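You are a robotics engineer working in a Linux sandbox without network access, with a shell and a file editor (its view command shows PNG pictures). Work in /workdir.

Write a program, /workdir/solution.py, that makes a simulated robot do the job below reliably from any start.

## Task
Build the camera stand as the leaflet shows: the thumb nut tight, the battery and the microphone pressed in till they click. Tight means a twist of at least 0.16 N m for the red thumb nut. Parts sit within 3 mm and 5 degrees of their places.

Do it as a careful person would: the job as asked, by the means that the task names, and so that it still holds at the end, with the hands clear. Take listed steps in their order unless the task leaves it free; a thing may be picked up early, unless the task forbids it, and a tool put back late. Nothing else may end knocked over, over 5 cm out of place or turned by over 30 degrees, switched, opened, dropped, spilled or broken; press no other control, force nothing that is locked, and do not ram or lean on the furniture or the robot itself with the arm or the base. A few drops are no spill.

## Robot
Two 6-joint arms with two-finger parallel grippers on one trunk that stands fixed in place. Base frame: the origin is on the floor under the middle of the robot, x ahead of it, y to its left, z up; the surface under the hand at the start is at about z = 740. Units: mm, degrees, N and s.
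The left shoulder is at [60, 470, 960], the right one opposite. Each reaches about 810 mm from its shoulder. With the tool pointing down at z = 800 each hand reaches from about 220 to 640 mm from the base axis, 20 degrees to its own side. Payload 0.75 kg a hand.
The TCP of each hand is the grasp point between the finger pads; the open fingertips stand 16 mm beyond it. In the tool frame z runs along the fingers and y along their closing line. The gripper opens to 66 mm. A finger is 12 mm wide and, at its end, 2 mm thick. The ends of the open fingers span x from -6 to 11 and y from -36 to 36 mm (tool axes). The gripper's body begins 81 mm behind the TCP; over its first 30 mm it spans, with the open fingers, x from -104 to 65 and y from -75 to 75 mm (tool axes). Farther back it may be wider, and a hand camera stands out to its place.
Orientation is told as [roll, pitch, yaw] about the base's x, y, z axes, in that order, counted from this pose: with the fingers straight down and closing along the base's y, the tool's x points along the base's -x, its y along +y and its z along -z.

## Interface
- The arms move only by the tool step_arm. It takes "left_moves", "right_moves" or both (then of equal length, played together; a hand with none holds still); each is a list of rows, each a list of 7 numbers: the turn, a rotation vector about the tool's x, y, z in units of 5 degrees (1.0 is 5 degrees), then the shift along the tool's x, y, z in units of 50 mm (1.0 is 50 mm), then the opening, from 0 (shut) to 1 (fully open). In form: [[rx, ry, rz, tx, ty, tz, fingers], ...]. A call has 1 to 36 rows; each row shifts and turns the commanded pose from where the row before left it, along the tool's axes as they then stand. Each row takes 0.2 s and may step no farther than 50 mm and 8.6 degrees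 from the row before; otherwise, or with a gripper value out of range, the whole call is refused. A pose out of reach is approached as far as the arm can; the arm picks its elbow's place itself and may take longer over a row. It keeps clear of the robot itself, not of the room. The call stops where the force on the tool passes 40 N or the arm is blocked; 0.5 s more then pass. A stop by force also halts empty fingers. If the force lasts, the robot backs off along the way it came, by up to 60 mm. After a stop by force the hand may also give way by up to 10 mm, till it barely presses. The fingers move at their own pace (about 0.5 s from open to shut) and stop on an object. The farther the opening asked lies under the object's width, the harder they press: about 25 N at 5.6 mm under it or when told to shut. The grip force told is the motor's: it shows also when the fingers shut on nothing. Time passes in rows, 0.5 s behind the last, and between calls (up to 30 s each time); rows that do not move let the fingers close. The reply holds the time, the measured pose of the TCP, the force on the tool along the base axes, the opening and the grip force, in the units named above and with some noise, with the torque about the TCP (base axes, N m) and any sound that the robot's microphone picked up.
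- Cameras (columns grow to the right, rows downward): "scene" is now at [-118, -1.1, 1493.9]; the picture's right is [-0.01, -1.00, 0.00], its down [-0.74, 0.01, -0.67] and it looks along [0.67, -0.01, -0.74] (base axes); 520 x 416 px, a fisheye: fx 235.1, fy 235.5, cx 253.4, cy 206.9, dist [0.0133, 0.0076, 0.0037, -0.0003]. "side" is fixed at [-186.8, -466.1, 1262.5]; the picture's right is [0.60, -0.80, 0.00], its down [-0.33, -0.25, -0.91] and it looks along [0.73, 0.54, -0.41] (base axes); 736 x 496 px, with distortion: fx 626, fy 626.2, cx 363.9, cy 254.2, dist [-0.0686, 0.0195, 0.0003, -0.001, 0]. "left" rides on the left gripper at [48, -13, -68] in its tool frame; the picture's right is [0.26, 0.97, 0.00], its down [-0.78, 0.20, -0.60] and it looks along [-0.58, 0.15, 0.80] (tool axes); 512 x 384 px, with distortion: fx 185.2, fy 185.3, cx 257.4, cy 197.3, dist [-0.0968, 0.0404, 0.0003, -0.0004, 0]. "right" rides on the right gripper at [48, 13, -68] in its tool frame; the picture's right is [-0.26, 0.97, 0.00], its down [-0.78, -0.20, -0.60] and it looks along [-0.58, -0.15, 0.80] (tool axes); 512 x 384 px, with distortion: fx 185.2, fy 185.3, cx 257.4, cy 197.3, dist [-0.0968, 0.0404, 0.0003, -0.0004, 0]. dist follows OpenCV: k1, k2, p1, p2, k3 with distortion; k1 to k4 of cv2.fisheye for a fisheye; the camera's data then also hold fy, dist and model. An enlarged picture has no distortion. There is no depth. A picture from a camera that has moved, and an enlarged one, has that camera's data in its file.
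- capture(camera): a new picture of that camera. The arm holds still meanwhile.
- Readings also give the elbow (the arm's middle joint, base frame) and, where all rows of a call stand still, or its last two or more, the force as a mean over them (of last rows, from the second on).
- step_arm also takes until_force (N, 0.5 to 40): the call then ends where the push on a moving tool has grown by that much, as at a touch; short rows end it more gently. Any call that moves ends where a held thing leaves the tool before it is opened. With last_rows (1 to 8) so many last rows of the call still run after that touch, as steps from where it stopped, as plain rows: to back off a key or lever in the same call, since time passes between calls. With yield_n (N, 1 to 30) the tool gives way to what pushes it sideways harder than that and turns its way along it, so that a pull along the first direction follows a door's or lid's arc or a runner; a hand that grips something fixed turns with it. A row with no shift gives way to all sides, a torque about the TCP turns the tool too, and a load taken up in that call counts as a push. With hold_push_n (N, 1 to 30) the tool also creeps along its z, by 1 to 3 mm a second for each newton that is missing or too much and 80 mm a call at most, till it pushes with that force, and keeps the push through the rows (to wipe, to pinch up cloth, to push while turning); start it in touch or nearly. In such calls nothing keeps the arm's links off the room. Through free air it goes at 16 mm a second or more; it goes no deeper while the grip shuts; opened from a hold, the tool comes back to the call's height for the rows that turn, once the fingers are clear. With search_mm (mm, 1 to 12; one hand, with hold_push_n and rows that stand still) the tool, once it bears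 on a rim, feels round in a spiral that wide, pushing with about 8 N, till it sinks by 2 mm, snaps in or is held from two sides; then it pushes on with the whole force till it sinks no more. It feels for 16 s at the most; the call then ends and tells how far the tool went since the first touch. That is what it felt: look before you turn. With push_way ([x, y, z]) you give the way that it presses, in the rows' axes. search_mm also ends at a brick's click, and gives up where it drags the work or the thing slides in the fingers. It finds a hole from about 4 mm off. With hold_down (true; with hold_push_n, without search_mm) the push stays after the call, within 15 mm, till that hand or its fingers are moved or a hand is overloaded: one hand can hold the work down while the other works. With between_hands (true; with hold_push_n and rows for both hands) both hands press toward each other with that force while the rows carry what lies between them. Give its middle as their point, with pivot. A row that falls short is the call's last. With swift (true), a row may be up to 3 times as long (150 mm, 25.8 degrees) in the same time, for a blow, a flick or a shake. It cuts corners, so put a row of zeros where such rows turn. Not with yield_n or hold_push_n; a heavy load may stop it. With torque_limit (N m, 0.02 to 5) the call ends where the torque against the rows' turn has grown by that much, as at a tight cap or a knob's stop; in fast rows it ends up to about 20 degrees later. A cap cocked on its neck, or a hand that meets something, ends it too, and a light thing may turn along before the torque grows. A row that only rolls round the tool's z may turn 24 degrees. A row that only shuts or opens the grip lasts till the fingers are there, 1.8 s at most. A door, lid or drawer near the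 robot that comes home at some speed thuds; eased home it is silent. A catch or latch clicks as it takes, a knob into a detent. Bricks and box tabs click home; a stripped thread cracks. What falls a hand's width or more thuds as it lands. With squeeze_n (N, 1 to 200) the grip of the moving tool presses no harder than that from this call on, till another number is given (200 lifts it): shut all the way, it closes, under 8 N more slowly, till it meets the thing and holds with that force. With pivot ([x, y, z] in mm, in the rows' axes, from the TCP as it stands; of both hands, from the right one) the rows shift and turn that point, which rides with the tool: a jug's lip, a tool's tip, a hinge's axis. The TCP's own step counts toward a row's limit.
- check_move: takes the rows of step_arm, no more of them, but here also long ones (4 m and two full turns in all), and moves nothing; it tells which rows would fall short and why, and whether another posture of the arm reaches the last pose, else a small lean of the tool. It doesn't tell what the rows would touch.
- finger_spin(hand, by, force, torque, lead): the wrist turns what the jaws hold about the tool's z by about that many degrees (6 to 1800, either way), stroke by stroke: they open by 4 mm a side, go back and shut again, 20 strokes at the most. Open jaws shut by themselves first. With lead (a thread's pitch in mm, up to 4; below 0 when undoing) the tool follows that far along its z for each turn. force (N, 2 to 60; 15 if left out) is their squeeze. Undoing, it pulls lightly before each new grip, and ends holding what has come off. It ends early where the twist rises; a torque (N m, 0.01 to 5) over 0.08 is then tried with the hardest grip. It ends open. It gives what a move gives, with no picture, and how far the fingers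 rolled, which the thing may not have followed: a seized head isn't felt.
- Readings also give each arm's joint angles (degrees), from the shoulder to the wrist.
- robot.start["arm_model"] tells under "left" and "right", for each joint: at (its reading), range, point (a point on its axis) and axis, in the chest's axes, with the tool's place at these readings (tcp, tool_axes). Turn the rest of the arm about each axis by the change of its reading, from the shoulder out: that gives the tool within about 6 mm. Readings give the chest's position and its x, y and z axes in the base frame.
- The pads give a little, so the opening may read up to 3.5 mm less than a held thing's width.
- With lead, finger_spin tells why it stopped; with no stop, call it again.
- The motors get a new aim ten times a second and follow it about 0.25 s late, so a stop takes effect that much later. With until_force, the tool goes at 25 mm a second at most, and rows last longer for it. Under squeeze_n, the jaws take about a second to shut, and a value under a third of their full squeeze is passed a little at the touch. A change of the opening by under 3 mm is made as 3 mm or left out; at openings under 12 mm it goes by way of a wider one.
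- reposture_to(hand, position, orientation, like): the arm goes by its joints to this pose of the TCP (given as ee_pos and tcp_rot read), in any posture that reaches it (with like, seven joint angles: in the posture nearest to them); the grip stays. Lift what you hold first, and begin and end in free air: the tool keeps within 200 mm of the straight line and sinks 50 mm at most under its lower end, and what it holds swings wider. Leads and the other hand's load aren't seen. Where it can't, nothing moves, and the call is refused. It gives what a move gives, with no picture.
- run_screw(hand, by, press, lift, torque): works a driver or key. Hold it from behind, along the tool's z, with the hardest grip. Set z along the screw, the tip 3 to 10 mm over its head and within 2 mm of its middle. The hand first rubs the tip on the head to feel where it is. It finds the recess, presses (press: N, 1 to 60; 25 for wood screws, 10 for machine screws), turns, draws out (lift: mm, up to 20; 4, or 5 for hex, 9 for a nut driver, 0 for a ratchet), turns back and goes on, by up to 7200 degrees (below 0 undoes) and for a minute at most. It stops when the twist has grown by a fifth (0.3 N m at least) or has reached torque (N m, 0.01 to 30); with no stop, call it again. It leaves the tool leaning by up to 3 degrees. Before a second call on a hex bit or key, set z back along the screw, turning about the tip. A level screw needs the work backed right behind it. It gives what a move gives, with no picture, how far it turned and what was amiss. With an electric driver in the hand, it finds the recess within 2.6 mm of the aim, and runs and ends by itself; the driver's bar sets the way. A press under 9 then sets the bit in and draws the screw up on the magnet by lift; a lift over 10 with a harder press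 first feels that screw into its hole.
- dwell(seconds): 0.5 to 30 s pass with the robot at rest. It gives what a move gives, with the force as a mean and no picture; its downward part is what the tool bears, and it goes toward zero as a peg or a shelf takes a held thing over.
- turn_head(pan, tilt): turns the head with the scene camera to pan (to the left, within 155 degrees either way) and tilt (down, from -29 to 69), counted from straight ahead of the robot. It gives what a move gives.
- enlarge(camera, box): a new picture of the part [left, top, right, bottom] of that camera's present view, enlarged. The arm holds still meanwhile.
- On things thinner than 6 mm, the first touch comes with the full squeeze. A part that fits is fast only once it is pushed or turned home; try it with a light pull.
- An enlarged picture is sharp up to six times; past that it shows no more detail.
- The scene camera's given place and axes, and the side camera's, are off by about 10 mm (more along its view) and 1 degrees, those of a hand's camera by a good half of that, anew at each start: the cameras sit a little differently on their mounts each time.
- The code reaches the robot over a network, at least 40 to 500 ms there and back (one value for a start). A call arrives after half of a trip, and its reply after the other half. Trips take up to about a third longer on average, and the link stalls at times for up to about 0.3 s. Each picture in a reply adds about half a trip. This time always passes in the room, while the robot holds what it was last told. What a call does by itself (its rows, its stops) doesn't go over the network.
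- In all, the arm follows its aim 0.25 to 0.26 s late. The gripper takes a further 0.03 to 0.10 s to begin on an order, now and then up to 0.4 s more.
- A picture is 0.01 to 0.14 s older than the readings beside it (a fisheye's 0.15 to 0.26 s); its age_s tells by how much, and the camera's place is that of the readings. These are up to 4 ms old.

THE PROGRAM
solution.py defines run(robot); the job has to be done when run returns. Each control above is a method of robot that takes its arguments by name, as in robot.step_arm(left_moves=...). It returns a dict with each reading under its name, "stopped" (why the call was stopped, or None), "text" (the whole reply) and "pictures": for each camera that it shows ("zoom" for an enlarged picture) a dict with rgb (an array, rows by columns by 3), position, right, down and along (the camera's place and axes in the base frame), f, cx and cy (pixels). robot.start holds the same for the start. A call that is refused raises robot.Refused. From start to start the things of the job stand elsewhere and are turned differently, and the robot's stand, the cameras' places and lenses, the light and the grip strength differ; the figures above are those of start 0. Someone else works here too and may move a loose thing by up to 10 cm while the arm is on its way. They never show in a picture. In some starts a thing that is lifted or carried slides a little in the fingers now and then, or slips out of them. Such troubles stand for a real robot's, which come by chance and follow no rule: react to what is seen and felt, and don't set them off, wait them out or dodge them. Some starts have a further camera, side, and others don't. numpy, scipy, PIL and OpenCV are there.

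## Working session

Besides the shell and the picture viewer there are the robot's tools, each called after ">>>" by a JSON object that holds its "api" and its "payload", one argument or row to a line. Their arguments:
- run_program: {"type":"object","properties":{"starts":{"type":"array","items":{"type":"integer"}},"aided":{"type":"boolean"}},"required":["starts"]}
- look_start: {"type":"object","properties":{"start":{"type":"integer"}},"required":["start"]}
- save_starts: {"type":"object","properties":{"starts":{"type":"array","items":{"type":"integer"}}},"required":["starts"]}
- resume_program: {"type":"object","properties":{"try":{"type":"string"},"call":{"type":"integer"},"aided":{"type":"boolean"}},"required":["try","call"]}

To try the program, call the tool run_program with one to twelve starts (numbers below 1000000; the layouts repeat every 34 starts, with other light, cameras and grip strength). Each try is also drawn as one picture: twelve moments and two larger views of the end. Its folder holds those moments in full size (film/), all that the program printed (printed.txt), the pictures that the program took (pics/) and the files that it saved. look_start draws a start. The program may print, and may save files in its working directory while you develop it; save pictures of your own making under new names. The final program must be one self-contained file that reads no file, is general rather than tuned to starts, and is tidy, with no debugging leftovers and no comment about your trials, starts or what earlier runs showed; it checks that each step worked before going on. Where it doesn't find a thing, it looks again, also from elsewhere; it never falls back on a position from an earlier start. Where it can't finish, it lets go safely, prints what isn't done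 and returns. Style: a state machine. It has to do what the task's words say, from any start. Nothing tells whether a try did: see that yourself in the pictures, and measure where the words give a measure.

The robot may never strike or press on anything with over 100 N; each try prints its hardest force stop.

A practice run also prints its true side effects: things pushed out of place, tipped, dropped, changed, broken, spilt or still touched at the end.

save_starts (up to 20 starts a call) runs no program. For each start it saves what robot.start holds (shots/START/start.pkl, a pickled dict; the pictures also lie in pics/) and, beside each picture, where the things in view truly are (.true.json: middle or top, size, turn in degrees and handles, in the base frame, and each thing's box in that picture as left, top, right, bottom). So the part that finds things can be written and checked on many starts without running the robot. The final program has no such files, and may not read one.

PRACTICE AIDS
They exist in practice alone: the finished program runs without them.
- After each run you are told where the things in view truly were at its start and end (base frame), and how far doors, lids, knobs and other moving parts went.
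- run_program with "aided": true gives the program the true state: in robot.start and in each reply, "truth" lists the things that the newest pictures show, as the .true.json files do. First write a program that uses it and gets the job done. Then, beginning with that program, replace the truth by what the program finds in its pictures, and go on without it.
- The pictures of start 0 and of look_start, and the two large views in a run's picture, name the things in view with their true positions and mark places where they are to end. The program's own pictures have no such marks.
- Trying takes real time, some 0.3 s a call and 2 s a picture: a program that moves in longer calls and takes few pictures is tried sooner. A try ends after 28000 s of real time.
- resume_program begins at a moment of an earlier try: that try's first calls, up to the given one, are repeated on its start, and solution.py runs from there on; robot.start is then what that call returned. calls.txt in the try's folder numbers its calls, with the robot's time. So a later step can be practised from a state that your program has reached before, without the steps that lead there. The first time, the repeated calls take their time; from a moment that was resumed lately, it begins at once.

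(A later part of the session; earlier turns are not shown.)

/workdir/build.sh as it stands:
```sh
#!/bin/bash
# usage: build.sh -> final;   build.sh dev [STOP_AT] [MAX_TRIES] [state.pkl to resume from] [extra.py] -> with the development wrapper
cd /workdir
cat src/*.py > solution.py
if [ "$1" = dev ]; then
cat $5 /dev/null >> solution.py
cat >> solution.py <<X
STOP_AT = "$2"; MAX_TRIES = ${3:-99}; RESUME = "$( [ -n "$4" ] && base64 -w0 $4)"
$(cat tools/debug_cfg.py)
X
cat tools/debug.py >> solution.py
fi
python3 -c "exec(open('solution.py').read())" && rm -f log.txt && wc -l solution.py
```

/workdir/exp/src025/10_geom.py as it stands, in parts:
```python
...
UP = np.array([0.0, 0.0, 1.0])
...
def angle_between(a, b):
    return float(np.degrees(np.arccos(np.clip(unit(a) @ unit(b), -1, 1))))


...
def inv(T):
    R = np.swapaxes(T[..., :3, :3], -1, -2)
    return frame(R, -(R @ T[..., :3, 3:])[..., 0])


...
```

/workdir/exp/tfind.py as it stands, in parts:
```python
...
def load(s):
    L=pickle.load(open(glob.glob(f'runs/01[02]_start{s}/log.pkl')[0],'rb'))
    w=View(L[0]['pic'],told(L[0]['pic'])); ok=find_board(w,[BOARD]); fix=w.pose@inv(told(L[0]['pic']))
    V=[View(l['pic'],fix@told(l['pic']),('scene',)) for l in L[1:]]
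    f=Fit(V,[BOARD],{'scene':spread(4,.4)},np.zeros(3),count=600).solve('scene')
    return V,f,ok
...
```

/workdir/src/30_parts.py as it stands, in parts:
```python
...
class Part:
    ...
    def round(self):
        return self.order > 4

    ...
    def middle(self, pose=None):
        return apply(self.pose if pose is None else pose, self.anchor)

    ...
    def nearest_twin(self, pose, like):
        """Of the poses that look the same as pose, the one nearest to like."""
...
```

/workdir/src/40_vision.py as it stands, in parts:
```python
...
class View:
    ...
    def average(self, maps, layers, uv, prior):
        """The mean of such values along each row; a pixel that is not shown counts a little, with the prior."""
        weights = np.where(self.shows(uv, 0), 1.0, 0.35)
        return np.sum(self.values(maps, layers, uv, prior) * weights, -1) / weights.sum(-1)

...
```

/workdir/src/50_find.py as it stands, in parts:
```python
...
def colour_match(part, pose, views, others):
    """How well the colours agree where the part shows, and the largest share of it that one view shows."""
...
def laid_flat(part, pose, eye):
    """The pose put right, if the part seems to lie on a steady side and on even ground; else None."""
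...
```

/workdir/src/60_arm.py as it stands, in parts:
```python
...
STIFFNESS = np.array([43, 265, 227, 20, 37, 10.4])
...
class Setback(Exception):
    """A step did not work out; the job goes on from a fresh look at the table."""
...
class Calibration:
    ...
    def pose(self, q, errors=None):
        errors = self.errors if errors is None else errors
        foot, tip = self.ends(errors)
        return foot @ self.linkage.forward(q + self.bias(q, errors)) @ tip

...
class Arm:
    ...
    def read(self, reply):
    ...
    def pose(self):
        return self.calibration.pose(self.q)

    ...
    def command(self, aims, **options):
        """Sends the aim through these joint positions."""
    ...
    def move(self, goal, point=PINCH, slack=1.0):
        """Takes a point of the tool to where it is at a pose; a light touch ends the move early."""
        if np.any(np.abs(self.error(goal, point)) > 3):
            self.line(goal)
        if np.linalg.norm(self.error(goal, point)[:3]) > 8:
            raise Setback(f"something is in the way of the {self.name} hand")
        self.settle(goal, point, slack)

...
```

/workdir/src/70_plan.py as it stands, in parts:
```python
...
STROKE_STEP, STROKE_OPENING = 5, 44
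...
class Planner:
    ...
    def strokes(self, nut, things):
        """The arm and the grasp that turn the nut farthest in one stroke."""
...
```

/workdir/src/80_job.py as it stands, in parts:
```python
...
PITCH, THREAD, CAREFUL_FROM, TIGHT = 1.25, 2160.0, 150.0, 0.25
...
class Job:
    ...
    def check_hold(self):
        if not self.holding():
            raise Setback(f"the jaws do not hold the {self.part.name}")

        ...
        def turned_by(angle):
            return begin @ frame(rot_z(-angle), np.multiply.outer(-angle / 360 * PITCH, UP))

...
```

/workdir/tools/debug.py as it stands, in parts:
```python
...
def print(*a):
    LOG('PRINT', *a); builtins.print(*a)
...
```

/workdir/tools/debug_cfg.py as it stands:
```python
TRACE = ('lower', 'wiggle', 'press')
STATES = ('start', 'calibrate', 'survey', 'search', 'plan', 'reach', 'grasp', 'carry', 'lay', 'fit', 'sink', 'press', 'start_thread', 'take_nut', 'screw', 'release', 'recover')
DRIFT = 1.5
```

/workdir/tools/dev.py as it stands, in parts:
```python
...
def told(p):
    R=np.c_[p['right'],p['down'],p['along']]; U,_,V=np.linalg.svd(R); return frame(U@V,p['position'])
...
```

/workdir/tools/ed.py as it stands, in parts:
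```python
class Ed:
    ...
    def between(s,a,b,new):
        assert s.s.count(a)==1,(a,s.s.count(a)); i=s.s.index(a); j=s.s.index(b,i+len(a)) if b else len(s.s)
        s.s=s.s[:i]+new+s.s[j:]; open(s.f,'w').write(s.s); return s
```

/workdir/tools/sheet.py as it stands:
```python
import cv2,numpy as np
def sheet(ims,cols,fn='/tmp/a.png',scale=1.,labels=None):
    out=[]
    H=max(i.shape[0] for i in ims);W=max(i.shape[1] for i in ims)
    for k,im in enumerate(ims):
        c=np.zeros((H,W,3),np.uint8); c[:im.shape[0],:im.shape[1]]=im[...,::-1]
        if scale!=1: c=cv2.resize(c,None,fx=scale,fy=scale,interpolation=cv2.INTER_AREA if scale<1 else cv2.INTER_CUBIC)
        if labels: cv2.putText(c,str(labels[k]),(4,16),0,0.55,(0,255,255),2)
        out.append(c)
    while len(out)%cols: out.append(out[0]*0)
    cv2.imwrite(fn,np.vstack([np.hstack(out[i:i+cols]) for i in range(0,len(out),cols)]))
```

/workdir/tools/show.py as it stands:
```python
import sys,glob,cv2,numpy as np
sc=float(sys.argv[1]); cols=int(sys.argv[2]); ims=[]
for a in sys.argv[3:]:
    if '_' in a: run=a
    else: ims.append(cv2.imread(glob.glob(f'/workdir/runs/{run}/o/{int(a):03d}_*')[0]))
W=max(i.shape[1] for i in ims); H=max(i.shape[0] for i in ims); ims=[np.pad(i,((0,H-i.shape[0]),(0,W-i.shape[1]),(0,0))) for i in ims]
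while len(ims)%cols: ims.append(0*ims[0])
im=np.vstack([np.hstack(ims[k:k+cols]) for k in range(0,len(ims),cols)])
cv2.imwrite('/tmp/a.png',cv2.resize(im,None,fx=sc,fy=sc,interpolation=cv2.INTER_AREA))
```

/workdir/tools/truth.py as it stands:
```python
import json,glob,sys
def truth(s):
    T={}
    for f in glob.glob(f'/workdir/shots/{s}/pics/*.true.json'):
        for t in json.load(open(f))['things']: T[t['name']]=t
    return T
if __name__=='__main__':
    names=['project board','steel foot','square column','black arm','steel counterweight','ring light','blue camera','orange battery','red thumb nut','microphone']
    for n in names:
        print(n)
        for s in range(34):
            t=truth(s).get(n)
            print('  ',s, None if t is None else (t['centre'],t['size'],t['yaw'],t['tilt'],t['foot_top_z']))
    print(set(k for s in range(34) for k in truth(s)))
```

```bash
cd /workdir && cat src/10_geom.py; cat /tmp/t8.py; cat exp/tplan.py
```

```text
# ---------------------------------------------------------------- geometry

UP = np.array([0.0, 0.0, 1.0])


def unit(v):
    v = np.asarray(v, float)
    return v / np.maximum(np.linalg.norm(v, axis=-1, keepdims=True), 1e-12)


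def skew(v):
    return np.array([[0, -v[2], v[1]], [v[2], 0, -v[0]], [-v[1], v[0], 0.0]])


def exp_rot(w):
    """Rotation matrix of a rotation vector in degrees."""
    angle = np.radians(np.linalg.norm(w))
    K = skew(unit(w))
    return np.eye(3) + np.sin(angle) * K + (1 - np.cos(angle)) * K @ K


def log_rot(R):
    return Rotation.from_matrix(R).as_rotvec(degrees=True)


def axis_rot(axis, degrees):
    """Rotations about x, y or z (axis 0, 1, 2); degrees may be an array."""
    a = np.radians(np.asarray(degrees, float))
    i, j = (axis + 1) % 3, (axis + 2) % 3
    R = np.zeros(a.shape + (3, 3))
    R[..., axis, axis] = 1
    R[..., i, i] = R[..., j, j] = np.cos(a)
    R[..., j, i] = np.sin(a)
    R[..., i, j] = -np.sin(a)
    return R


def rot_x(a):
    return axis_rot(0, a)


def rot_y(a):
    return axis_rot(1, a)


def rot_z(a):
    return axis_rot(2, a)


def rot_between(a, b):
    """The shortest rotation that takes direction a to direction b."""
    axis = np.cross(unit(a), unit(b))
    if np.linalg.norm(axis) < 1e-9:
        axis = np.cross(unit(a), np.eye(3)[1 if abs(unit(a)[1]) < 0.9 else 0])
    return exp_rot(unit(axis) * angle_between(a, b))


def angle_between(a, b):
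    return float(np.degrees(np.arccos(np.clip(unit(a) @ unit(b), -1, 1))))


def frame(R=np.eye(3), p=(0, 0, 0)):
    R, p = np.asarray(R, float), np.asarray(p, float)
    T = np.zeros(np.broadcast_shapes(R.shape[:-2], p.shape[:-1]) + (4, 4))
    T[..., :3, :3], T[..., :3, 3], T[..., 3, 3] = R, p, 1
    return T


def shift(x=0.0, y=0.0, z=0.0):
    return frame(p=(x, y, z))


def inv(T):
    R = np.swapaxes(T[..., :3, :3], -1, -2)
    return frame(R, -(R @ T[..., :3, 3:])[..., 0])


def apply(T, points):
    return np.asarray(points, float) @ T[:3, :3].T + T[:3, 3]


def twist(x, centre):
    """The motion that shifts by x[:3] and turns by x[3:] about centre."""
    R = exp_rot(x[3:])
    return frame(R, centre + x[:3] - R @ centre)


def twist_between(A, B, centre):
    """The twist about centre that takes pose A to pose B."""
    D = B @ inv(A)
    return np.r_[apply(D, centre) - centre, log_rot(D[:3, :3])]


def gap(A, B):
    """Distance and angle between two poses."""
    x = twist_between(A, B, A[:3, 3])
    return float(np.linalg.norm(x[:3])), float(np.linalg.norm(x[3:]))


def blend(A, B, t):
    return twist(t * twist_between(A, B, A[:3, 3]), A[:3, 3]) @ A


def spread(mm, degrees):
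    """Covariance of a twist with these standard deviations."""
    return np.diag(np.r_[np.broadcast_to(mm, 3), np.broadcast_to(degrees, 3)].astype(float) ** 2)


def carried(covariance, T, centre):
    """A covariance given in the axes of frame T and about its origin, as one about centre in the world."""
    R = T[:3, :3]
    A = np.block([[R, np.radians(skew(T[:3, 3] - centre)) @ R], [np.zeros((3, 3)), R]])
    return A @ covariance @ A.T


def cube(middle, half):
    return middle + np.array(list(itertools.product((-1, 1), repeat=3))) * half


exec(open('/workdir/tools/dev.py').read())
P=[]
for run in sys.argv[1:]:
    R=pickle.load(open(f'runs/{run}/raw.pkl','rb')); n=np.array([r['n'] for r in R]); tt=np.array([r['to_turn'] for r in R])
    M=np.array([r['M'] for r in R]); Z=np.array([r['told'][:3,2] for r in R]); tilt=angle_between(Z[-1],-UP)
    roll=-(M*Z).sum(1)/np.abs(Z[:,2]); 
    k=np.arange(len(R))>=len(R)-110
    print(run,'tilt %.0f'%tilt,'strokes',n.max(),'calls',len(R),'to_turn end %.0f'%tt[-1],'last stroke calls',(n==n.max()).sum())
    P.append([np.clip(M[k,2],-.2,.5),np.clip(roll[k],-.2,.5),np.r_[0,np.diff(n[k])]*.1-.2])
plot(P,H=150)
exec(open('/workdir/tools/dev.py').read())
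NAME={'battery':'orange battery','arm':'black arm','thumb nut':'red thumb nut','counterweight':'steel counterweight','ring light':'ring light','camera':'blue camera','microphone':'microphone'}
class A(Arm):
    def __init__(s,side,base): s.side=side; s.name='LR'[side>0]; s.linkage=Linkage(side); s.calibration=Calibration(s.linkage); s.calibration.base=base; s.q=PARKED.copy()
kit=make_kit(); PL=Planner(list(kit.values()),None)
def layout(s,rng):
    TR=truth(s); B=np.array(TR['project board']['centre'])*[1,1,0]+[0,0,740]
    f=f'exp/poses/{s}.pkl'; R=pickle.load(open(f,'rb')) if os.path.exists(f) else {}
    for p in kit.values(): p.seated=False
    kit['foot'].pose=np.eye(4); kit['foot'].seated=True; kit['column'].pose=shift(*COLUMN_HOLDER,MAT)
    for n,tn in NAME.items():
        p=kit[n]; t=TR[tn]; c=np.array(t['centre'])-B
        if n in R and abs(angle_between(R[n][:3,2],UP)-t['tilt'])<15: p.pose=R[n]; continue
        Rm=rot_z(t['yaw']+90*(n=='battery'))
        if n=='microphone': Rm=rot_z(rng.uniform(0,360))@rot_y(t['tilt'])
        elif t['tilt']>60: Rm=Rm@rot_x(90)
        elif t['tilt']:
            out=np.array([np.sign(c[0]),0,0]) if abs(abs(c[0])-150)<abs(abs(c[1])-395) else np.array([0,np.sign(c[1]),0]); Rm=exp_rot(t['tilt']*np.cross(UP,out))@Rm
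        p.pose=frame(Rm,c)@shift(*-(p.corners.min(0)+p.corners.max(0))/2)
    PL.arms=[A(k,inv(shift(*B))) for k in(-1,1)]
things=lambda *but:{p:p.pose for p in kit.values() if p not in but}
def simulate(s):
    out=[]; t0=time.time()
    for step in range(24):
        due=next((p for p in kit.values() if not p.seated),None)
        if due is None: break
        m=PL.next_move(due,things())
        if m is None:
            out.append(f'{due.name[:3]}:FAIL'); due.pose=due.place(); due.seated=True; continue
        p=m.part; a,b=p.pose@m.grasp,m.target@m.grasp; qa,qb=m.arm.joints(a),m.arm.joints(b); note=''; k=0
        try:
            m.arm.q=PARKED.copy(); k=1; Relief(things(),m.room).route(m.arm,m.arm.joints(a@shift(z=-BACK_OFF)),min(m.width+20,66))
            m.arm.q=m.arm.joints(shift(z=p.rise)@a); k=2; Relief(things(p),m.room).route(m.arm,m.arm.joints(shift(z=p.travel+25 if m.final else 40)@b),m.width,apply(inv(m.grasp),p.dabs))
            p.pose=m.target; m.arm.q=m.arm.joints(b@shift(z=-BACK_OFF)); k=3; Relief(things(),m.room).route(m.arm,PARKED,m.width+10)
        except Setback: note='!ROUTE%d'%k
        p.pose=m.target; p.seated=m.final
        tl=lambda T:angle_between(T[:3,2],-UP)
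        out.append(f'{p.name[:3].upper() if p is not due else p.name[:3]}{m.arm.name}{tl(a):.0f}{">" if m.final else "~"}{tl(b):.0f}'+(f'w{m.width}' if m.width>50 or m.width==16 else '')+(f'q{max(qa[1],qb[1]):.0f}' if max(qa[1],qb[1])>63 else '')+(f'c{m.cost:.0f}' if m.final and m.cost>4 or m.cost>9 else '')+'s'*(m.room==SNUG)+note)
    print(s,' '.join(out),'%.0fs'%(time.time()-t0),flush=True)
if __name__=='__main__':
    for s in (map(int,sys.argv[1:]) if len(sys.argv)>1 else range(34)): layout(s,np.random.default_rng(s)); simulate(s)
```

```bash
cd /workdir && grep -n -E "weigh#[1-9]" runs/026_start5/log.txt | head -40 | cut -c1-160; echo; grep -h -E "weigh#[1-9]" runs/026_start{1,9,20,0,3}/log.txt | awk '{n=$4; for(i=5;i<=7;i++) if ($i ~ /^[01]\.[0-9][0-9]$/) {print n, $i; break}}' | sort | awk '{a[$1]=a[$1]" "$2} END {for (k in a) print k, substr(a[k],1,400)}'
```

```text
35: 122.9  960   weigh#19 battery 0.63 [-183.9  181.     4.1] t3.0 y17 moved 3.9 1.7
37: 122.9  961   weigh#21 battery 0.57 [-184.1  181.6    0.1] t0.5 y18 moved 0.0 0.0
39: 134.4  971   weigh#23 battery 0.65 [-183.1  181.3    1.4] t3.8 y17 moved 1.7 3.5
41: 134.4  973   weigh#25 battery 0.55 [-184.1  181.1    0.1] t0.5 y18 moved 0.0 0.0
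59: 208.7 1056   weigh#29 battery 0.79 [ -5.7 106.4  21.6] t1.2 y-0 moved 2.7 1.3
60: 208.7 1057   weigh#30 battery 0.79 [ -5.6 106.4  21.7] t1.2 y-0 moved 1.3 1.4
61: 208.7 1058   weigh#31 battery 0.79 [ -5.6 106.4  21.7] t1.2 y-0 moved 1.3 1.3
77: 237.8 1084   weigh#34 column 0.25 [ 75.7 361.3  10.1] t0.4 y1 moved 1.5 1.0
79: 237.8 1085   weigh#36 column 0.27 [ 75.6 362.3   9.1] t0.1 y0 moved 0.0 0.0
96: 291.9 1143   weigh#39 column 0.05 [ 86.3 383.7  20.7] t91.4 y52 moved 6.2 2.2
113: 346.7 1206   weigh#42 column 0.03 [ 88.2 395.   14.4] t89.0 y174 moved 16.0 3.9
130: 400.1 1269   weigh#45 column 0.04 [122.1 408.3  12.2] t89.9 y-55 moved 2.5 3.5
132: 400.1 1269   weigh#47 column 0.04 [124.6 407.4  10. ] t90.0 y-41 moved 0.0 0.0

counterweight  0.34 0.35 0.43 0.45 0.46 0.52 0.52 0.53 0.54 0.58 0.58 0.58 0.58 0.58 0.59 0.59 0.60 0.61 0.61 0.61 0.62 0.63 0.63 0.63 0.63 0.64 0.64 0.64 0.64 0.64 0.64 0.64 0.65 0.66 0.68 0.68 0.68 0.68 0.69 0.71 0.71 0.72 0.73 0.73 0.73 0.73 0.74 0.74 0.74 0.75 0.75 0.75 0.77 0.81 0.93 0.97
column  0.34 0.35 0.35 0.37 0.37 0.38 0.38 0.39 0.39 0.40 0.40 0.41 0.41 0.41 0.41 0.43 0.43 0.43 0.43 0.43 0.44 0.44 0.45 0.47 0.47 0.47 0.49 0.49 0.49 0.51 0.51 0.53 0.56 0.62 0.64
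camera  0.04 0.04 0.47 0.49 0.49 0.50 0.50 0.51 0.51 0.51 0.51 0.53 0.53 0.53 0.53 0.54 0.55 0.56 0.56 0.57 0.58 0.64 0.64 0.64
battery  0.45 0.47 0.50 0.53 0.56 0.57 0.59 0.60 0.62 0.63 0.66 0.66 0.70 0.73 0.74 0.74 0.76 0.80 0.80 0.80 0.80 0.80 0.80 0.84 0.84 0.84 0.85 0.85 0.85
ring  0.55 0.57 0.57 0.57 0.61 0.61 0.61 0.63 0.63 0.63 0.63 0.63 0.65 0.65 0.65 0.66 0.66 0.66 0.67 0.69 0.71 0.72 0.72 0.73 0.75 0.76 0.76 0.76
arm  0.38 0.39 0.59 0.59 0.59 0.61 0.62 0.62 0.62 0.63 0.63 0.63 0.64 0.64 0.64 0.64 0.65 0.65 0.65 0.65 0.65 0.65 0.66 0.66 0.66 0.66 0.66 0.66 0.66 0.67 0.67 0.67 0.68
thumb  0.00 0.00 0.43 0.44 0.45 0.47 0.47 0.47 0.48 0.48 0.50 0.51 0.51 0.51 0.52 0.54 0.54 0.55 0.56 0.59 0.59 0.60 0.60 0.60 0.61 0.61 0.62 0.62 0.62 0.64 0.64 0.65 0.65 0.65 0.65 0.65 0.65 0.65 0.65 0.66 0.66 0.66 0.66 0.66 0.66 0.66 0.66 0.66 0.66 0.66 0.66 0.66 0.66 0.66 0.66 0.67 0.67 0.67 0.67 0.67 0.67 0.67 0.67 0.67 0.67 0.67 0.67 0.67 0.67 0.67 0.68 0.68 0.68 0.68 0.68 0.68 0.68 0.68 0.68 0.68
microphone  0.40 0.40 0.40 0.40 0.40 0.40 0.46 0.47 0.54 0.54 0.55 0.55 0.59 0.59 0.59 0.61 0.62 0.63 0.64 0.64 0.64 0.64 0.65 0.67 0.67
```

```bash
cd /workdir && export OMP_NUM_THREADS=1 && ./build.sh && (timeout 560 python3 exp/tplan.py 0 2 3 5 8 11 > /tmp/p1.txt & timeout 560 python3 exp/tplan.py 24 22 32 13 23 7 > /tmp/p2.txt; wait; cat /tmp/p1.txt /tmp/p2.txt)
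```

```text
2271 solution.py
0 MICR35~35w16q64c9 batL4>5 colL25>25 armL30>30 thuR35~35q68c10 thuL25>25 couR4~5 couL20>20 rinR15>15 camR30>30 micR45>45 58s
2 batL3>0 colL15>15 armL16>15 thuR36>35 couR3~20 couL5>5 rinR6>5 camR9>45w60 micR43~5w60q68c12 micR45>45 33s
3 batL5>5 colL0>0 armL0>0 thuR1~0 thuL0>0 couR2~0 couL0>0 rinR30>30 camR10~10w60c10 camR40>50w60c4 micR39>50 37s
5 batL3>5 colL0>0 armL0>0 thuL3>5 couR2~15 couL0>0 rinR31>35 camL19>20w60 micL24>40 19s
8 batL3>0 colL0>0 armL0>0 thuR0~0 thuL0>0 couL26>30 rinR30>30 camL35>35 micR37>55 20s
11 batL9>0 colL0>0 armL0>0 thuR35~35q65 thuL0>0 couR20~20 couL15>15 rinR30>30 camR40>50w60c4 micR25>75 23s
24 batL11>5 colL25>25 armL25>25 thuR25>25 couR33>35 rinR0>0 camR5~5w60c10 camR40>50w60c4 micR38>50 39s
22 batL34>55w56c4 colL5>5 armL5>5 thuL10>10 couR0~15 couL0>0 rinR20>20 camR19>20 micR44>45 22s
32 batL5~5c10 batL45>45w56c4 colL5>5 armL5>5 thuL35>35 couR10~20 couL0>0 rinR20>20 camR20>20 micR20>70w16c5 49s
13 batL4>0 colL5>5 armL5>5 thuL36>35 couR0~0 couL15>15 rinR20>20 camR20>20 micR14>95q63c7 32s
23 MICL40~45q67c14s COLL0~0 batL36>35w56q64 colL15>15 armL22>20 thuR2~0 thuL25>25 couR0~0 couL25>25 rinR27>30 camR40>40 micL45>45 57s
7 COLL5~5 batL27>25w56 colL25>25 armL30>30 thuR36>40 couR2~5 couL20>20 rinR15>15 camR30>30 micR23>70w16c6 31s
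```

```bash
cd /workdir && python3 tools/show.py 0.8 1 026_start5 34 36 && sed -n 70,82p runs/026_start5/log.txt | cut -c1-220
```

```text
 223.0 1072   weigh#0 microphone 0.55 [ -68.9 -196.8    7.7] t47.6 y12 moved 0.9 0.8
 223.0 1072   weigh#0 counterweight 0.74 [  80.9 -404.9    5.5] t17.1 y-0 moved 0.3 0.6
 223.0 1072   survey#32
 223.0 1072 == plan column call 49
 223.0 1075   move column left cost 0.3  w 20 final tilts 0 0 [-6. 33. 77.  1. 70. -5.] [32. 32. 77.  1. 71. 34.]
 223.0 1075 == reach column call 49
 237.8 1084   fit#33 hand[-0.   1.1 -1.2 -0.2  0.4 -0.1] foot[-1.8  0.4 -0.  -0.   0.   0.2] brd 0.75/1607 foot 0.86/188
 237.8 1084   weigh#34 column 0.25 [ 75.7 361.3  10.1] t0.4 y1 moved 1.5 1.0
 237.8 1085   fit#35 hand[-0.   0.1 -0.3 -0.  -0.1 -0. ] part[ 0.6  0.4  0.  -0.1  0.   0.4] colu 0.53/665
 237.8 1085   weigh#36 column 0.27 [ 75.6 362.3   9.1] t0.1 y0 moved 0.0 0.0
 237.8 1085 PRINT Setback: the column is not where it was.
 237.8 1085 == recover column call 50
 246.2 1089 == survey column call 53
```

View /tmp/a.png

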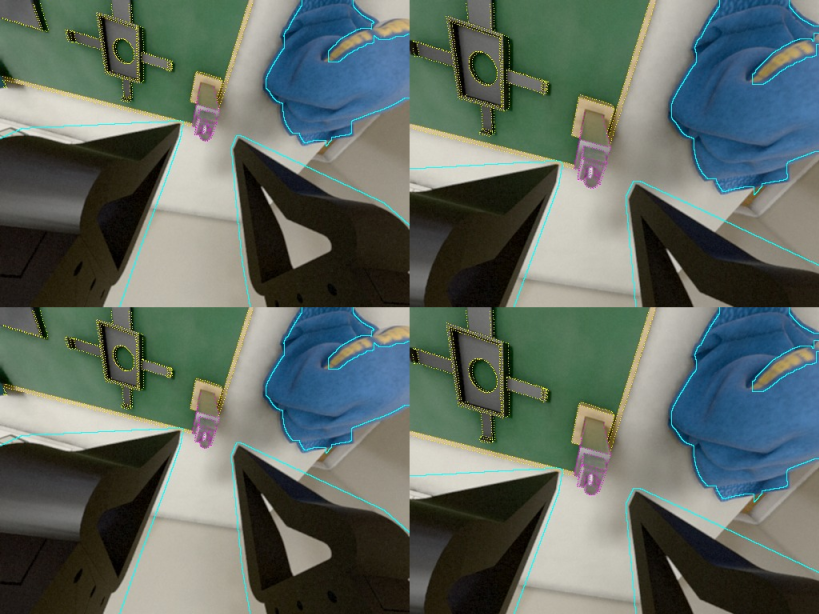

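```bash
cd /workdir && grep -n -E "thumb|PRINT" runs/026_start8/log.txt | head -24 | cut -c1-190; grep -n -E "weigh#[1-9]|PRINT" runs/026_start3/log.txt | tail -12 | cut -c1-190
```

```text
27:  98.9  921   find thumb nut 0.21 [  27.3 -473.2   16.1] t96.1 y112
31:  98.9  979 == search thumb nut call 16
33: 139.9  998   find thumb nut 0.21 [  33.8 -465.1   -1.8] t17.4 y3
35: 160.4 1010   find thumb nut 0.00 None
37: 165.4 1014   find thumb nut 0.00 None
39: 191.6 1034   find thumb nut 0.00 None
41: 217.0 1052   find thumb nut 0.00 None
43: 245.5 1071   find thumb nut 0.07 [-12.9 -53.8  35.5] t106.5 y-110
45: 252.5 1077   find thumb nut 0.00 None
47: 271.8 1089   find thumb nut 0.00 None
49: 278.1 1096   find thumb nut 0.00 None
51: 305.5 1114   find thumb nut 0.00 None
53: 327.8 1126   find thumb nut 0.00 None
55: 346.6 1139   find thumb nut 0.27 [  24.8 -467.7   -0.2] t13.5 y-0
57: 368.4 1152   find thumb nut 0.00 None
59: 373.7 1157   find thumb nut 0.00 None
61: 396.3 1172   find thumb nut 0.00 None
63: 420.9 1190   find thumb nut 0.00 None
65: 446.9 1208   find thumb nut 0.02 [  7.2 -71.8  36.7] t99.0 y-173
67: 454.8 1215   find thumb nut 0.33 [  35.7 -474.8   -5.3] t0.3 y0
69: 474.2 1227   find thumb nut 0.00 None
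71: 498.0 1242   find thumb nut 0.00 None
73: 524.5 1259   find thumb nut 0.00 None
75: 551.7 1274   find thumb nut 0.00 None
328:1477.8 2279   weigh#131 counterweight 0.63 [ -3.3 107.3 165.4] t1.4 y89 moved 0.2 0.9
344:1512.0 2301   weigh#134 ring light 0.72 [  62.5 -226.     8.2] t0.1 y-3 moved 1.4 0.3
346:1512.0 2301   weigh#136 ring light 0.72 [  62.2 -225.9    8.7] t0.1 y-3 moved 0.0 0.0
348:1517.7 2305   weigh#138 ring light 0.65 [  62.4 -225.3    8.5] t0.2 y-2 moved 0.7 0.2
350:1517.7 2306   weigh#140 ring light 0.65 [  62.2 -225.3    8.8] t0.2 y-3 moved 0.0 0.0
366:1580.9 2380   weigh#145 ring light 0.57 [ -4.4 -66.3 166.2] t1.3 y-59 moved 1.1 1.0
367:1580.9 2380   weigh#146 ring light 0.57 [ -4.4 -66.3 166.2] t1.3 y-60 moved 1.2 2.7
368:1580.9 2381   weigh#147 ring light 0.57 [ -4.5 -66.3 166.3] t1.3 y-60 moved 1.3 1.0
384:1626.1 2416   weigh#150 camera 0.04 [-178.6 -226.4   19.5] t84.8 y-96 moved 7.7 5.8
386:1626.1 2417   weigh#152 camera 0.04 [-179.2 -218.5   21.1] t90.0 y-91 moved 0.0 0.0
387:1626.1 2417 PRINT Setback: the camera is not where it was.
462:2290.6 2785 PRINT Setback: the camera is not to be seen.
```

```bash
cd /workdir && ls runs/026_start1 runs/026_start1/film; for f in runs/026_start1/*.txt; do echo "--- $f $(wc -l < $f)"; done; cat runs/026_start1/printed.txt | head; ls runs | tail -12; ls runs/*/raw.pkl
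```

```text
runs/026_start1:
calls.txt
film
film.png
log.txt
o
pics
printed.txt
raw.pkl
s
solution.py

runs/026_start1/film:
00_0s.png
01_43s.png
02_108s.png
03_228s.png
04_332s.png
05_471s.png
06_657s.png
07_924s.png
08_1267s.png
09_1479s.png
10_1730s.png
11_2007s.png
--- runs/026_start1/calls.txt 834
--- runs/026_start1/log.txt 500
--- runs/026_start1/printed.txt 2
Setback: something is in the way of the left hand.
seated ['foot', 'batt', 'colu', 'arm', 'thum', 'coun', 'ring', 'came', 'micr'] tries [0, 3, 1, 1, 3, 2, 1, 1, 1] real 2855
025_start9
026_start0
026_start1
026_start13
026_start2
026_start20
026_start3
026_start5
026_start7
026_start8
026_start9
027_start0
runs/026_start0/raw.pkl
runs/026_start1/raw.pkl
runs/026_start2/raw.pkl
runs/026_start20/raw.pkl
runs/026_start3/raw.pkl
runs/026_start9/raw.pkl
runs/027_start0/raw.pkl
```

```bash
cd /workdir && cat > /tmp/t9.py <<'E'
exec(open('/workdir/tools/dev.py').read())
for run in sys.argv[1:]:
    R=pickle.load(open(f'runs/{run}/raw.pkl','rb')); n=np.array([r['n'] for r in R]); tt=np.array([r['to_turn'] for r in R])
    M=np.array([r['M'] for r in R]); Z=np.array([r['told'][:3,2] for r in R]); tilt=angle_between(Z[-1],-UP); F=np.array([r['F'] for r in R])
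    roll=-(M*Z).sum(1)/np.abs(Z[:,2]); 
    Mz=M[:,2]+np.cross(-8*Z/1000,F)[:,2]
    print(run,'tilt %.0f'%tilt,'strokes',n.max(),'calls',len(R),'to_turn end %.0f'%tt[-1],'last stroke calls',(n==n.max()).sum())
    edges=[2200,1500,800,150,100,60,40,30,20,10,5,0,-5,-10,-15,-20,-30]
    for a,b in zip(edges,edges[1:]):
        k=(tt<=a)&(tt>b)
        if k.any(): print('   %5d..%4d n%3d  Mz %.2f±%.2f  roll %.2f±%.2f  F'%(a,b,k.sum(),Mz[k].mean(),Mz[k].std(),roll[k].mean(),roll[k].std()),F[k].mean(0).round(0), 'strokes',np.unique(n[k])[-2:])
E
python3 /tmp/t9.py 026_start1 026_start9 026_start20 026_start3 026_start2 026_start0
```

```text
026_start1 tilt 4 strokes 13 calls 166 to_turn end -2 last stroke calls 74
    2200..1500 n 23  Mz 0.06±0.02  roll 0.05±0.02  F [-0. -0.  6.] strokes [4 5]
    1500.. 800 n 25  Mz 0.06±0.02  roll 0.05±0.02  F [-0.  0.  4.] strokes [8 9]
     800.. 150 n 22  Mz 0.05±0.02  roll 0.04±0.02  F [-3.  1.  3.] strokes [11 12]
     150.. 100 n 26  Mz 0.07±0.02  roll 0.06±0.02  F [-5.  3.  3.] strokes [12 13]
     100..  60 n 22  Mz 0.04±0.02  roll 0.04±0.03  F [ 1. -0.  1.] strokes [13]
      60..  40 n 13  Mz 0.06±0.02  roll 0.04±0.02  F [ 6. -4.  3.] strokes [13]
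      40..  30 n  5  Mz 0.06±0.02  roll 0.04±0.02  F [ 6. -4.  4.] strokes [13]
      30..  20 n  7  Mz 0.04±0.02  roll 0.04±0.02  F [-4.  3.  1.] strokes [13]
      20..  10 n  7  Mz 0.12±0.05  roll 0.12±0.04  F [-3.  2.  4.] strokes [13]
      10..   5 n  6  Mz 0.21±0.03  roll 0.20±0.04  F [-0. -0.  7.] strokes [13]
       5..   0 n  6  Mz 0.23±0.03  roll 0.23±0.03  F [-1.  1.  7.] strokes [13]
       0..  -5 n  4  Mz 0.26±0.03  roll 0.26±0.04  F [-5.  3.  6.] strokes [13]
026_start9 tilt 2 strokes 8 calls 168 to_turn end -4 last stroke calls 61
    2200..1500 n 22  Mz 0.04±0.03  roll 0.04±0.02  F [-1.  0.  5.] strokes [2 3]
    1500.. 800 n 24  Mz 0.04±0.02  roll 0.04±0.02  F [ 4. -2.  6.] strokes [4 5]
     800.. 150 n 23  Mz 0.04±0.02  roll 0.04±0.01  F [ 3. -2.  7.] strokes [6 7]
     150.. 100 n 23  Mz 0.02±0.03  roll 0.04±0.02  F [-4.  3.  2.] strokes [7]
     100..  60 n 25  Mz 0.03±0.02  roll 0.04±0.02  F [-2.  1.  6.] strokes [7 8]
      60..  40 n 12  Mz 0.04±0.02  roll 0.05±0.02  F [-2.  2.  8.] strokes [8]
      40..  30 n  6  Mz 0.04±0.02  roll 0.05±0.02  F [-3.  3.  8.] strokes [8]
      30..  20 n  6  Mz 0.05±0.02  roll 0.06±0.02  F [-5.  3.  8.] strokes [8]
      20..  10 n  9  Mz 0.15±0.02  roll 0.15±0.02  F [-0.  0.  9.] strokes [8]
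      10..   5 n  5  Mz 0.20±0.02  roll 0.21±0.02  F [-4.  3.  8.] strokes [8]
       5..   0 n  7  Mz 0.22±0.04  roll 0.23±0.04  F [-2.  1.  9.] strokes [8]
       0..  -5 n  6  Mz 0.27±0.02  roll 0.29±0.02  F [-4.  2.  7.] strokes [8]
026_start20 tilt 1 strokes 8 calls 147 to_turn end 3 last stroke calls 60
    2200..1500 n 22  Mz 0.04±0.02  roll 0.04±0.02  F [-5.  3.  5.] strokes [2 3]
    1500.. 800 n 24  Mz 0.04±0.02  roll 0.04±0.02  F [-2.  1.  4.] strokes [4 5]
     800.. 150 n 21  Mz 0.04±0.02  roll 0.04±0.02  F [-2.  1.  4.] strokes [6 7]
     150.. 100 n 13  Mz 0.05±0.02  roll 0.04±0.02  F [0. 0. 2.] strokes [7]
     100..  60 n 26  Mz 0.05±0.02  roll 0.05±0.02  F [-4.  2.  4.] strokes [7 8]
      60..  40 n 12  Mz 0.05±0.02  roll 0.05±0.02  F [-4.  2.  7.] strokes [8]
      40..  30 n  6  Mz 0.05±0.03  roll 0.05±0.03  F [-5.  4.  6.] strokes [8]
      30..  20 n  6  Mz 0.05±0.01  roll 0.04±0.01  F [-6.  4.  6.] strokes [8]
      20..  10 n  8  Mz 0.13±0.05  roll 0.12±0.05  F [-5.  3.  6.] strokes [8]
      10..   5 n  6  Mz 0.20±0.02  roll 0.20±0.02  F [-4.  2.  7.] strokes [8]
       5..   0 n  3  Mz 0.26±0.04  roll 0.26±0.04  F [-7.  3.  6.] strokes [8]
026_start3 tilt 1 strokes 8 calls 153 to_turn end 1 last stroke calls 43
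    2200..1500 n 23  Mz 0.05±0.03  roll 0.04±0.03  F [ 0. -0.  7.] strokes [2 3]
    1500.. 800 n 25  Mz 0.05±0.02  roll 0.04±0.02  F [ 0. -0.  7.] strokes [4 5]
     800.. 150 n 24  Mz 0.05±0.02  roll 0.05±0.02  F [ 2. -1.  7.] strokes [6 7]
     150.. 100 n 15  Mz 0.05±0.02  roll 0.05±0.02  F [ 4. -3.  6.] strokes [7]
     100..  60 n 23  Mz 0.04±0.03  roll 0.04±0.02  F [ 3. -2.  6.] strokes [7]
      60..  40 n 12  Mz 0.04±0.02  roll 0.04±0.02  F [-3.  2.  7.] strokes [8]
      40..  30 n  7  Mz 0.06±0.02  roll 0.06±0.02  F [-3.  2.  7.] strokes [8]
      30..  20 n  6  Mz 0.06±0.01  roll 0.06±0.01  F [-2.  2.  7.] strokes [8]
      20..  10 n  7  Mz 0.11±0.03  roll 0.11±0.03  F [-3.  2.  6.] strokes [8]
      10..   5 n  6  Mz 0.19±0.03  roll 0.19±0.03  F [-4.  4.  6.] strokes [8]
       5..   0 n  5  Mz 0.24±0.04  roll 0.24±0.04  F [-2.  1.  9.] strokes [8]
026_start2 tilt 27 strokes 16 calls 174 to_turn end -15 last stroke calls 29
    2200..1500 n 23  Mz 0.10±0.04  roll 0.03±0.06  F [-1. -1.  6.] strokes [5 6]
    1500.. 800 n 23  Mz 0.09±0.06  roll 0.02±0.05  F [-1.  0.  6.] strokes [ 9 10]
     800.. 150 n 23  Mz 0.10±0.05  roll 0.04±0.05  F [-1. -0.  6.] strokes [14 15]
     150.. 100 n 27  Mz 0.07±0.05  roll -0.00±0.03  F [ 3. -4.  7.] strokes [15]
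     100..  60 n 24  Mz 0.07±0.03  roll 0.06±0.05  F [-5.  5. 10.] strokes [15]
      60..  40 n 12  Mz 0.06±0.07  roll 0.09±0.03  F [-2.  3. 11.] strokes [15]
      40..  30 n  6  Mz 0.12±0.02  roll 0.10±0.02  F [-7.  6. 10.] strokes [15]
      30..  20 n  7  Mz 0.14±0.04  roll 0.12±0.02  F [-7.  6. 10.] strokes [15]
      20..  10 n  7  Mz 0.11±0.08  roll 0.01±0.02  F [ 5. -7.  6.] strokes [16]
      10..   5 n  3  Mz 0.17±0.01  roll 0.00±0.01  F [ 6. -8.  7.] strokes [16]
       5..   0 n  4  Mz 0.13±0.10  roll 0.07±0.04  F [ 2. -3.  5.] strokes [16]
       0..  -5 n  3  Mz 0.15±0.08  roll 0.10±0.02  F [ 1. -1.  4.] strokes [16]
      -5.. -10 n  5  Mz 0.30±0.08  roll 0.17±0.03  F [ 5. -7.  7.] strokes [16]
     -10.. -15 n  7  Mz 0.33±0.04  roll 0.17±0.02  F [ 5. -7.  6.] strokes [16]
026_start0 tilt 42 strokes 19 calls 181 to_turn end -23 last stroke calls 40
    2200..1500 n 27  Mz 0.11±0.10  roll 0.06±0.09  F [-1. -0.  7.] strokes [6 7]
    1500.. 800 n 28  Mz 0.14±0.07  roll 0.06±0.07  F [-2.  0.  7.] strokes [11 12]
     800.. 150 n 26  Mz 0.16±0.07  roll 0.06±0.10  F [-3.  0.  6.] strokes [16 17]
     150.. 100 n 14  Mz 0.12±0.05  roll 0.06±0.05  F [ 4. -6.  4.] strokes [18]
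     100..  60 n 24  Mz 0.08±0.05  roll 0.06±0.06  F [-1.  1.  6.] strokes [18]
      60..  40 n 12  Mz 0.13±0.08  roll 0.10±0.04  F [-5.  3.  7.] strokes [18]
      40..  30 n  7  Mz 0.21±0.02  roll 0.13±0.03  F [-8.  5.  7.] strokes [18]
      30..  20 n  7  Mz 0.25±0.02  roll 0.06±0.13  F [-0. -3.  6.] strokes [18 19]
      20..  10 n  8  Mz 0.18±0.05  roll -0.01±0.07  F [ 2. -5.  7.] strokes [19]
      10..   5 n  3  Mz 0.22±0.02  roll 0.06±0.03  F [ 3. -6.  7.] strokes [19]
       5..   0 n  4  Mz 0.21±0.02  roll 0.05±0.02  F [ 4. -7.  7.] strokes [19]
       0..  -5 n  4  Mz 0.21±0.01  roll 0.11±0.05  F [ 4. -7.  7.] strokes [19]
      -5.. -10 n  3  Mz 0.21±0.07  roll 0.13±0.03  F [ 2. -5.  6.] strokes [19]
     -10.. -15 n  6  Mz 0.26±0.05  roll 0.17±0.03  F [ 3. -5.  7.] strokes [19]
     -15.. -20 n  5  Mz 0.20±0.08  roll 0.20±0.03  F [ 2. -4.  6.] strokes [19]
     -20.. -30 n  3  Mz 0.29±0.05  roll 0.27±0.06  F [ 2. -5.  6.] strokes [19]
```

```bash
cd /workdir && cat > /tmp/t10.py <<'E'
exec(open('/workdir/tools/dev.py').read())
for run in sys.argv[1:]:
  R=pickle.load(open(f'runs/{run}/raw.pkl','rb')); n=np.array([r['n'] for r in R]); tt=np.array([r['to_turn'] for r in R])
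  M=np.array([r['M'] for r in R]); Z=np.array([r['told'][:3,2] for r in R])
  for wgt in (0,1,2,100):
    way=UP+wgt*Z*Z[:,2:]; T=(M*way).sum(1)/way[:,2]; store=[]; out=[]
    for s in np.unique(n)[1:]:
        k=np.flatnonzero(n==s); t=tt[k]; t=np.r_[t[1:],t[-1]-1.5]; ang=tt[k[0]]-t; earlier=np.array(store).reshape(-1,2); rises=[0]*6
        for a,x,u in zip(ang,T[k],t):
            al=earlier[np.abs(earlier[:,0]-a)<31]; usual=np.average(al[:,1],weights=32-np.abs(al[:,0]-a)) if len(al) else .08
            rises.append(x-usual); out.append((u,rises[-1],np.mean(rises[-6:])))
            if rises[-1]<.15: store.append((a,x))
    o=np.array(out); k=o[:,0]>22
    print(run,wgt,'before: single max %.2f sd %.2f, mean max %.2f sd %.2f'%(o[k,1].max(),o[k,1].std(),o[k,2].max(),o[k,2].std()),'end',o[~k,2][::3].round(2))
E
python3 /tmp/t10.py 026_start2 026_start0 026_start1
```

```text
026_start2 0 before: single max 0.06 sd 0.04, mean max 0.02 sd 0.02 end [ 0.02 -0.01  0.01  0.    0.01  0.06  0.06  0.06  0.15  0.22  0.21]
026_start2 1 before: single max 0.07 sd 0.03, mean max 0.03 sd 0.01 end [ 0.03 -0.    0.01  0.01  0.01  0.05  0.07  0.08  0.16  0.2   0.19]
026_start2 2 before: single max 0.09 sd 0.04, mean max 0.04 sd 0.02 end [ 0.04 -0.    0.01  0.01  0.01  0.05  0.07  0.09  0.16  0.19  0.18]
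026_start2 100 before: single max 0.12 sd 0.05, mean max 0.05 sd 0.02 end [0.05 0.   0.01 0.01 0.   0.04 0.08 0.12 0.16 0.17 0.17]
026_start0 0 before: single max 0.12 sd 0.05, mean max 0.05 sd 0.02 end [0.02 0.06 0.07 0.05 0.03 0.05 0.07 0.06 0.07 0.11 0.14 0.14 0.11]
026_start0 1 before: single max 0.12 sd 0.04, mean max 0.06 sd 0.02 end [0.   0.03 0.05 0.02 0.02 0.05 0.06 0.06 0.08 0.12 0.14 0.14 0.13]
026_start0 2 before: single max 0.13 sd 0.05, mean max 0.06 sd 0.02 end [-0.    0.02  0.03  0.    0.02  0.05  0.06  0.07  0.08  0.13  0.15  0.14  0.14]
026_start0 100 before: single max 0.20 sd 0.06, mean max 0.09 sd 0.03 end [-0.02 -0.02 -0.01 -0.04  0.    0.05  0.06  0.08  0.09  0.15  0.16  0.16  0.18]
026_start1 0 before: single max 0.05 sd 0.02, mean max 0.02 sd 0.01 end [0.   0.   0.05 0.11 0.15 0.16 0.18 0.2  0.22]
026_start1 1 before: single max 0.05 sd 0.02, mean max 0.03 sd 0.01 end [0.   0.01 0.05 0.1  0.14 0.16 0.18 0.2  0.22]
026_start1 2 before: single max 0.05 sd 0.02, mean max 0.03 sd 0.01 end [0.   0.01 0.05 0.1  0.14 0.16 0.18 0.2  0.22]
026_start1 100 before: single max 0.05 sd 0.02, mean max 0.03 sd 0.01 end [0.   0.01 0.05 0.1  0.14 0.16 0.18 0.2  0.22]
```

```bash
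cd /workdir && cat > /tmp/e1.py <<'E'
exec(open('tools/ed.py').read())
e=Ed('src/80_job.py')
e('''PITCH, THREAD, CAREFUL_FROM, TIGHT = 1.25, 2160.0, 150.0, 0.25
ROLL_STIFFNESS = np.radians(STIFFNESS[5])
''','''PITCH, THREAD, CAREFUL_FROM, TIGHT = 1.25, 2160.0, 90.0, 0.2
''')
e('''        The twist is the torque's rise over what it was at the same point of earlier strokes."""''',
'''        The twist is the torque's rise, in the last few readings, over that at the same point of earlier strokes."""''')
e.between('''        earlier, angle, rise = np.array''','''    # ------------------------------------------------------------ states: getting''',
'''        earlier, angle, rises = np.array(self.move.torques).reshape(-1, 2), 0.0, np.zeros(4)
        while angle < angles[-1] and rises.mean() < TIGHT:
            step = min(2.5 if self.to_turn < CAREFUL_FROM or rises[-1] > 0.15 else 30.0, angles[-1] - angle)
            ticks = angle + step * np.minimum(np.arange(1, step / STROKE_STEP + 2) * STROKE_STEP / step, 1)
            arm.command(np.array([np.interp(ticks, angles, joint) for joint in aims.T]).T)
            angle, self.to_turn = angle + step, self.to_turn - step
            part.pose = turned_by(angle)
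            alike = earlier[np.abs(earlier[:, 0] - angle) < 31]
            usual = np.average(alike[:, 1], weights=32 - np.abs(alike[:, 0] - angle)) if len(alike) else 0.06
            rises = np.r_[rises[1:], arm.upright_torque - usual]
            if rises[-1] < 0.1:
                self.move.torques.append((angle, arm.upright_torque))
        return path, rises.mean() >= TIGHT

''')
e('''        flat = laid_flat(part, pose if score > 0.3 else part.pose, views[0].pose[:3, 3])''',
'''        hidden = colour_match(part, part.pose, views, others)[1] < 0.6
        enough = 2 * FAINT if hidden else FAINT
        flat = laid_flat(part, pose if score > enough else part.pose, views[0].pose[:3, 3])''')
e('''flat_score > max(0.3, 0.85 * score)''','''flat_score > max(enough, 0.85 * score)''')
e('''        if score > 0.3:
            part.pose = part.nearest_twin(pose, part.pose)
        return score > 0.3 or colour_match(part, part.pose, views, others)[1] < 0.3
''','''        if score > enough:
            part.pose = part.nearest_twin(pose, part.pose)
        return score > enough or hidden
''')
e('''        if score < 0.25:
            raise Setback(f"the {part.name} is not seen in its place")''','''        if score < FAINT:
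            raise Setback(f"the {part.name} is not seen in its place")''')
e('''        self.grip, part.pose = inv(self.move.grasp), None
        self.barred[part].clear()
        self.check_hold()
''','''        self.barred[part].append(part.middle())
        self.grip, part.pose = inv(self.move.grasp), None
        self.check_hold()
        self.barred[part].clear()
''')
e=Ed('src/50_find.py')
e('''# Scores of a part's fit: one that leaves no doubt, one that is likely right, one that is worth a try.
SURE, LIKELY, POSSIBLE = 0.55, 0.4, 0.2''','''# Scores of a part's fit: beyond doubt, likely right, worth a try, and enough where the part is expected.
SURE, LIKELY, POSSIBLE, FAINT = 0.55, 0.4, 0.2, 0.15''')
e=Ed('src/60_arm.py')
e('''    def joints(self, T):
        return self.calibration.joints(T)
''','''    @property
    def upright_torque(self):
        """The torque about the vertical; the wrist's roll, which reads most smoothly, has extra weight."""
        way = UP + self.told[:3, 2] * self.told[2, 2]
        return self.torque @ way / way[2]

    def joints(self, T):
        return self.calibration.joints(T)
''')
E
python3 /tmp/e1.py && cat tools/ed.py && ./build.sh dev none
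```

```text
class Ed:
    def __init__(s,f): s.f='/workdir/'+f; s.s=open(s.f).read()
    def __call__(s,a,b,n=1):
        assert s.s.count(a)>=1,('missing',a)
        if n: assert s.s.count(a)==n,(a,s.s.count(a))
        s.s=s.s.replace(a,b); open(s.f,'w').write(s.s); return s
    def between(s,a,b,new):
        assert s.s.count(a)==1,(a,s.s.count(a)); i=s.s.index(a); j=s.s.index(b,i+len(a)) if b else len(s.s)
        s.s=s.s[:i]+new+s.s[j:]; open(s.f,'w').write(s.s); return s
2442 solution.py
```

```bash
cd /workdir && cat > /tmp/e1.py <<'E'
exec(open('tools/ed.py').read())
e=Ed('src/80_job.py')
e('''        self.barred[part].append(part.middle())
        self.grip, part.pose = inv(self.move.grasp), None
        self.check_hold()
        self.barred[part].clear()
''','''        self.barred[part] = self.barred[part] + [part.middle()] if arm.width < 3 else []
        self.grip, part.pose = inv(self.move.grasp), None
        self.check_hold()
''')
E
python3 /tmp/e1.py && ./build.sh dev none
```

```text
2441 solution.py
```

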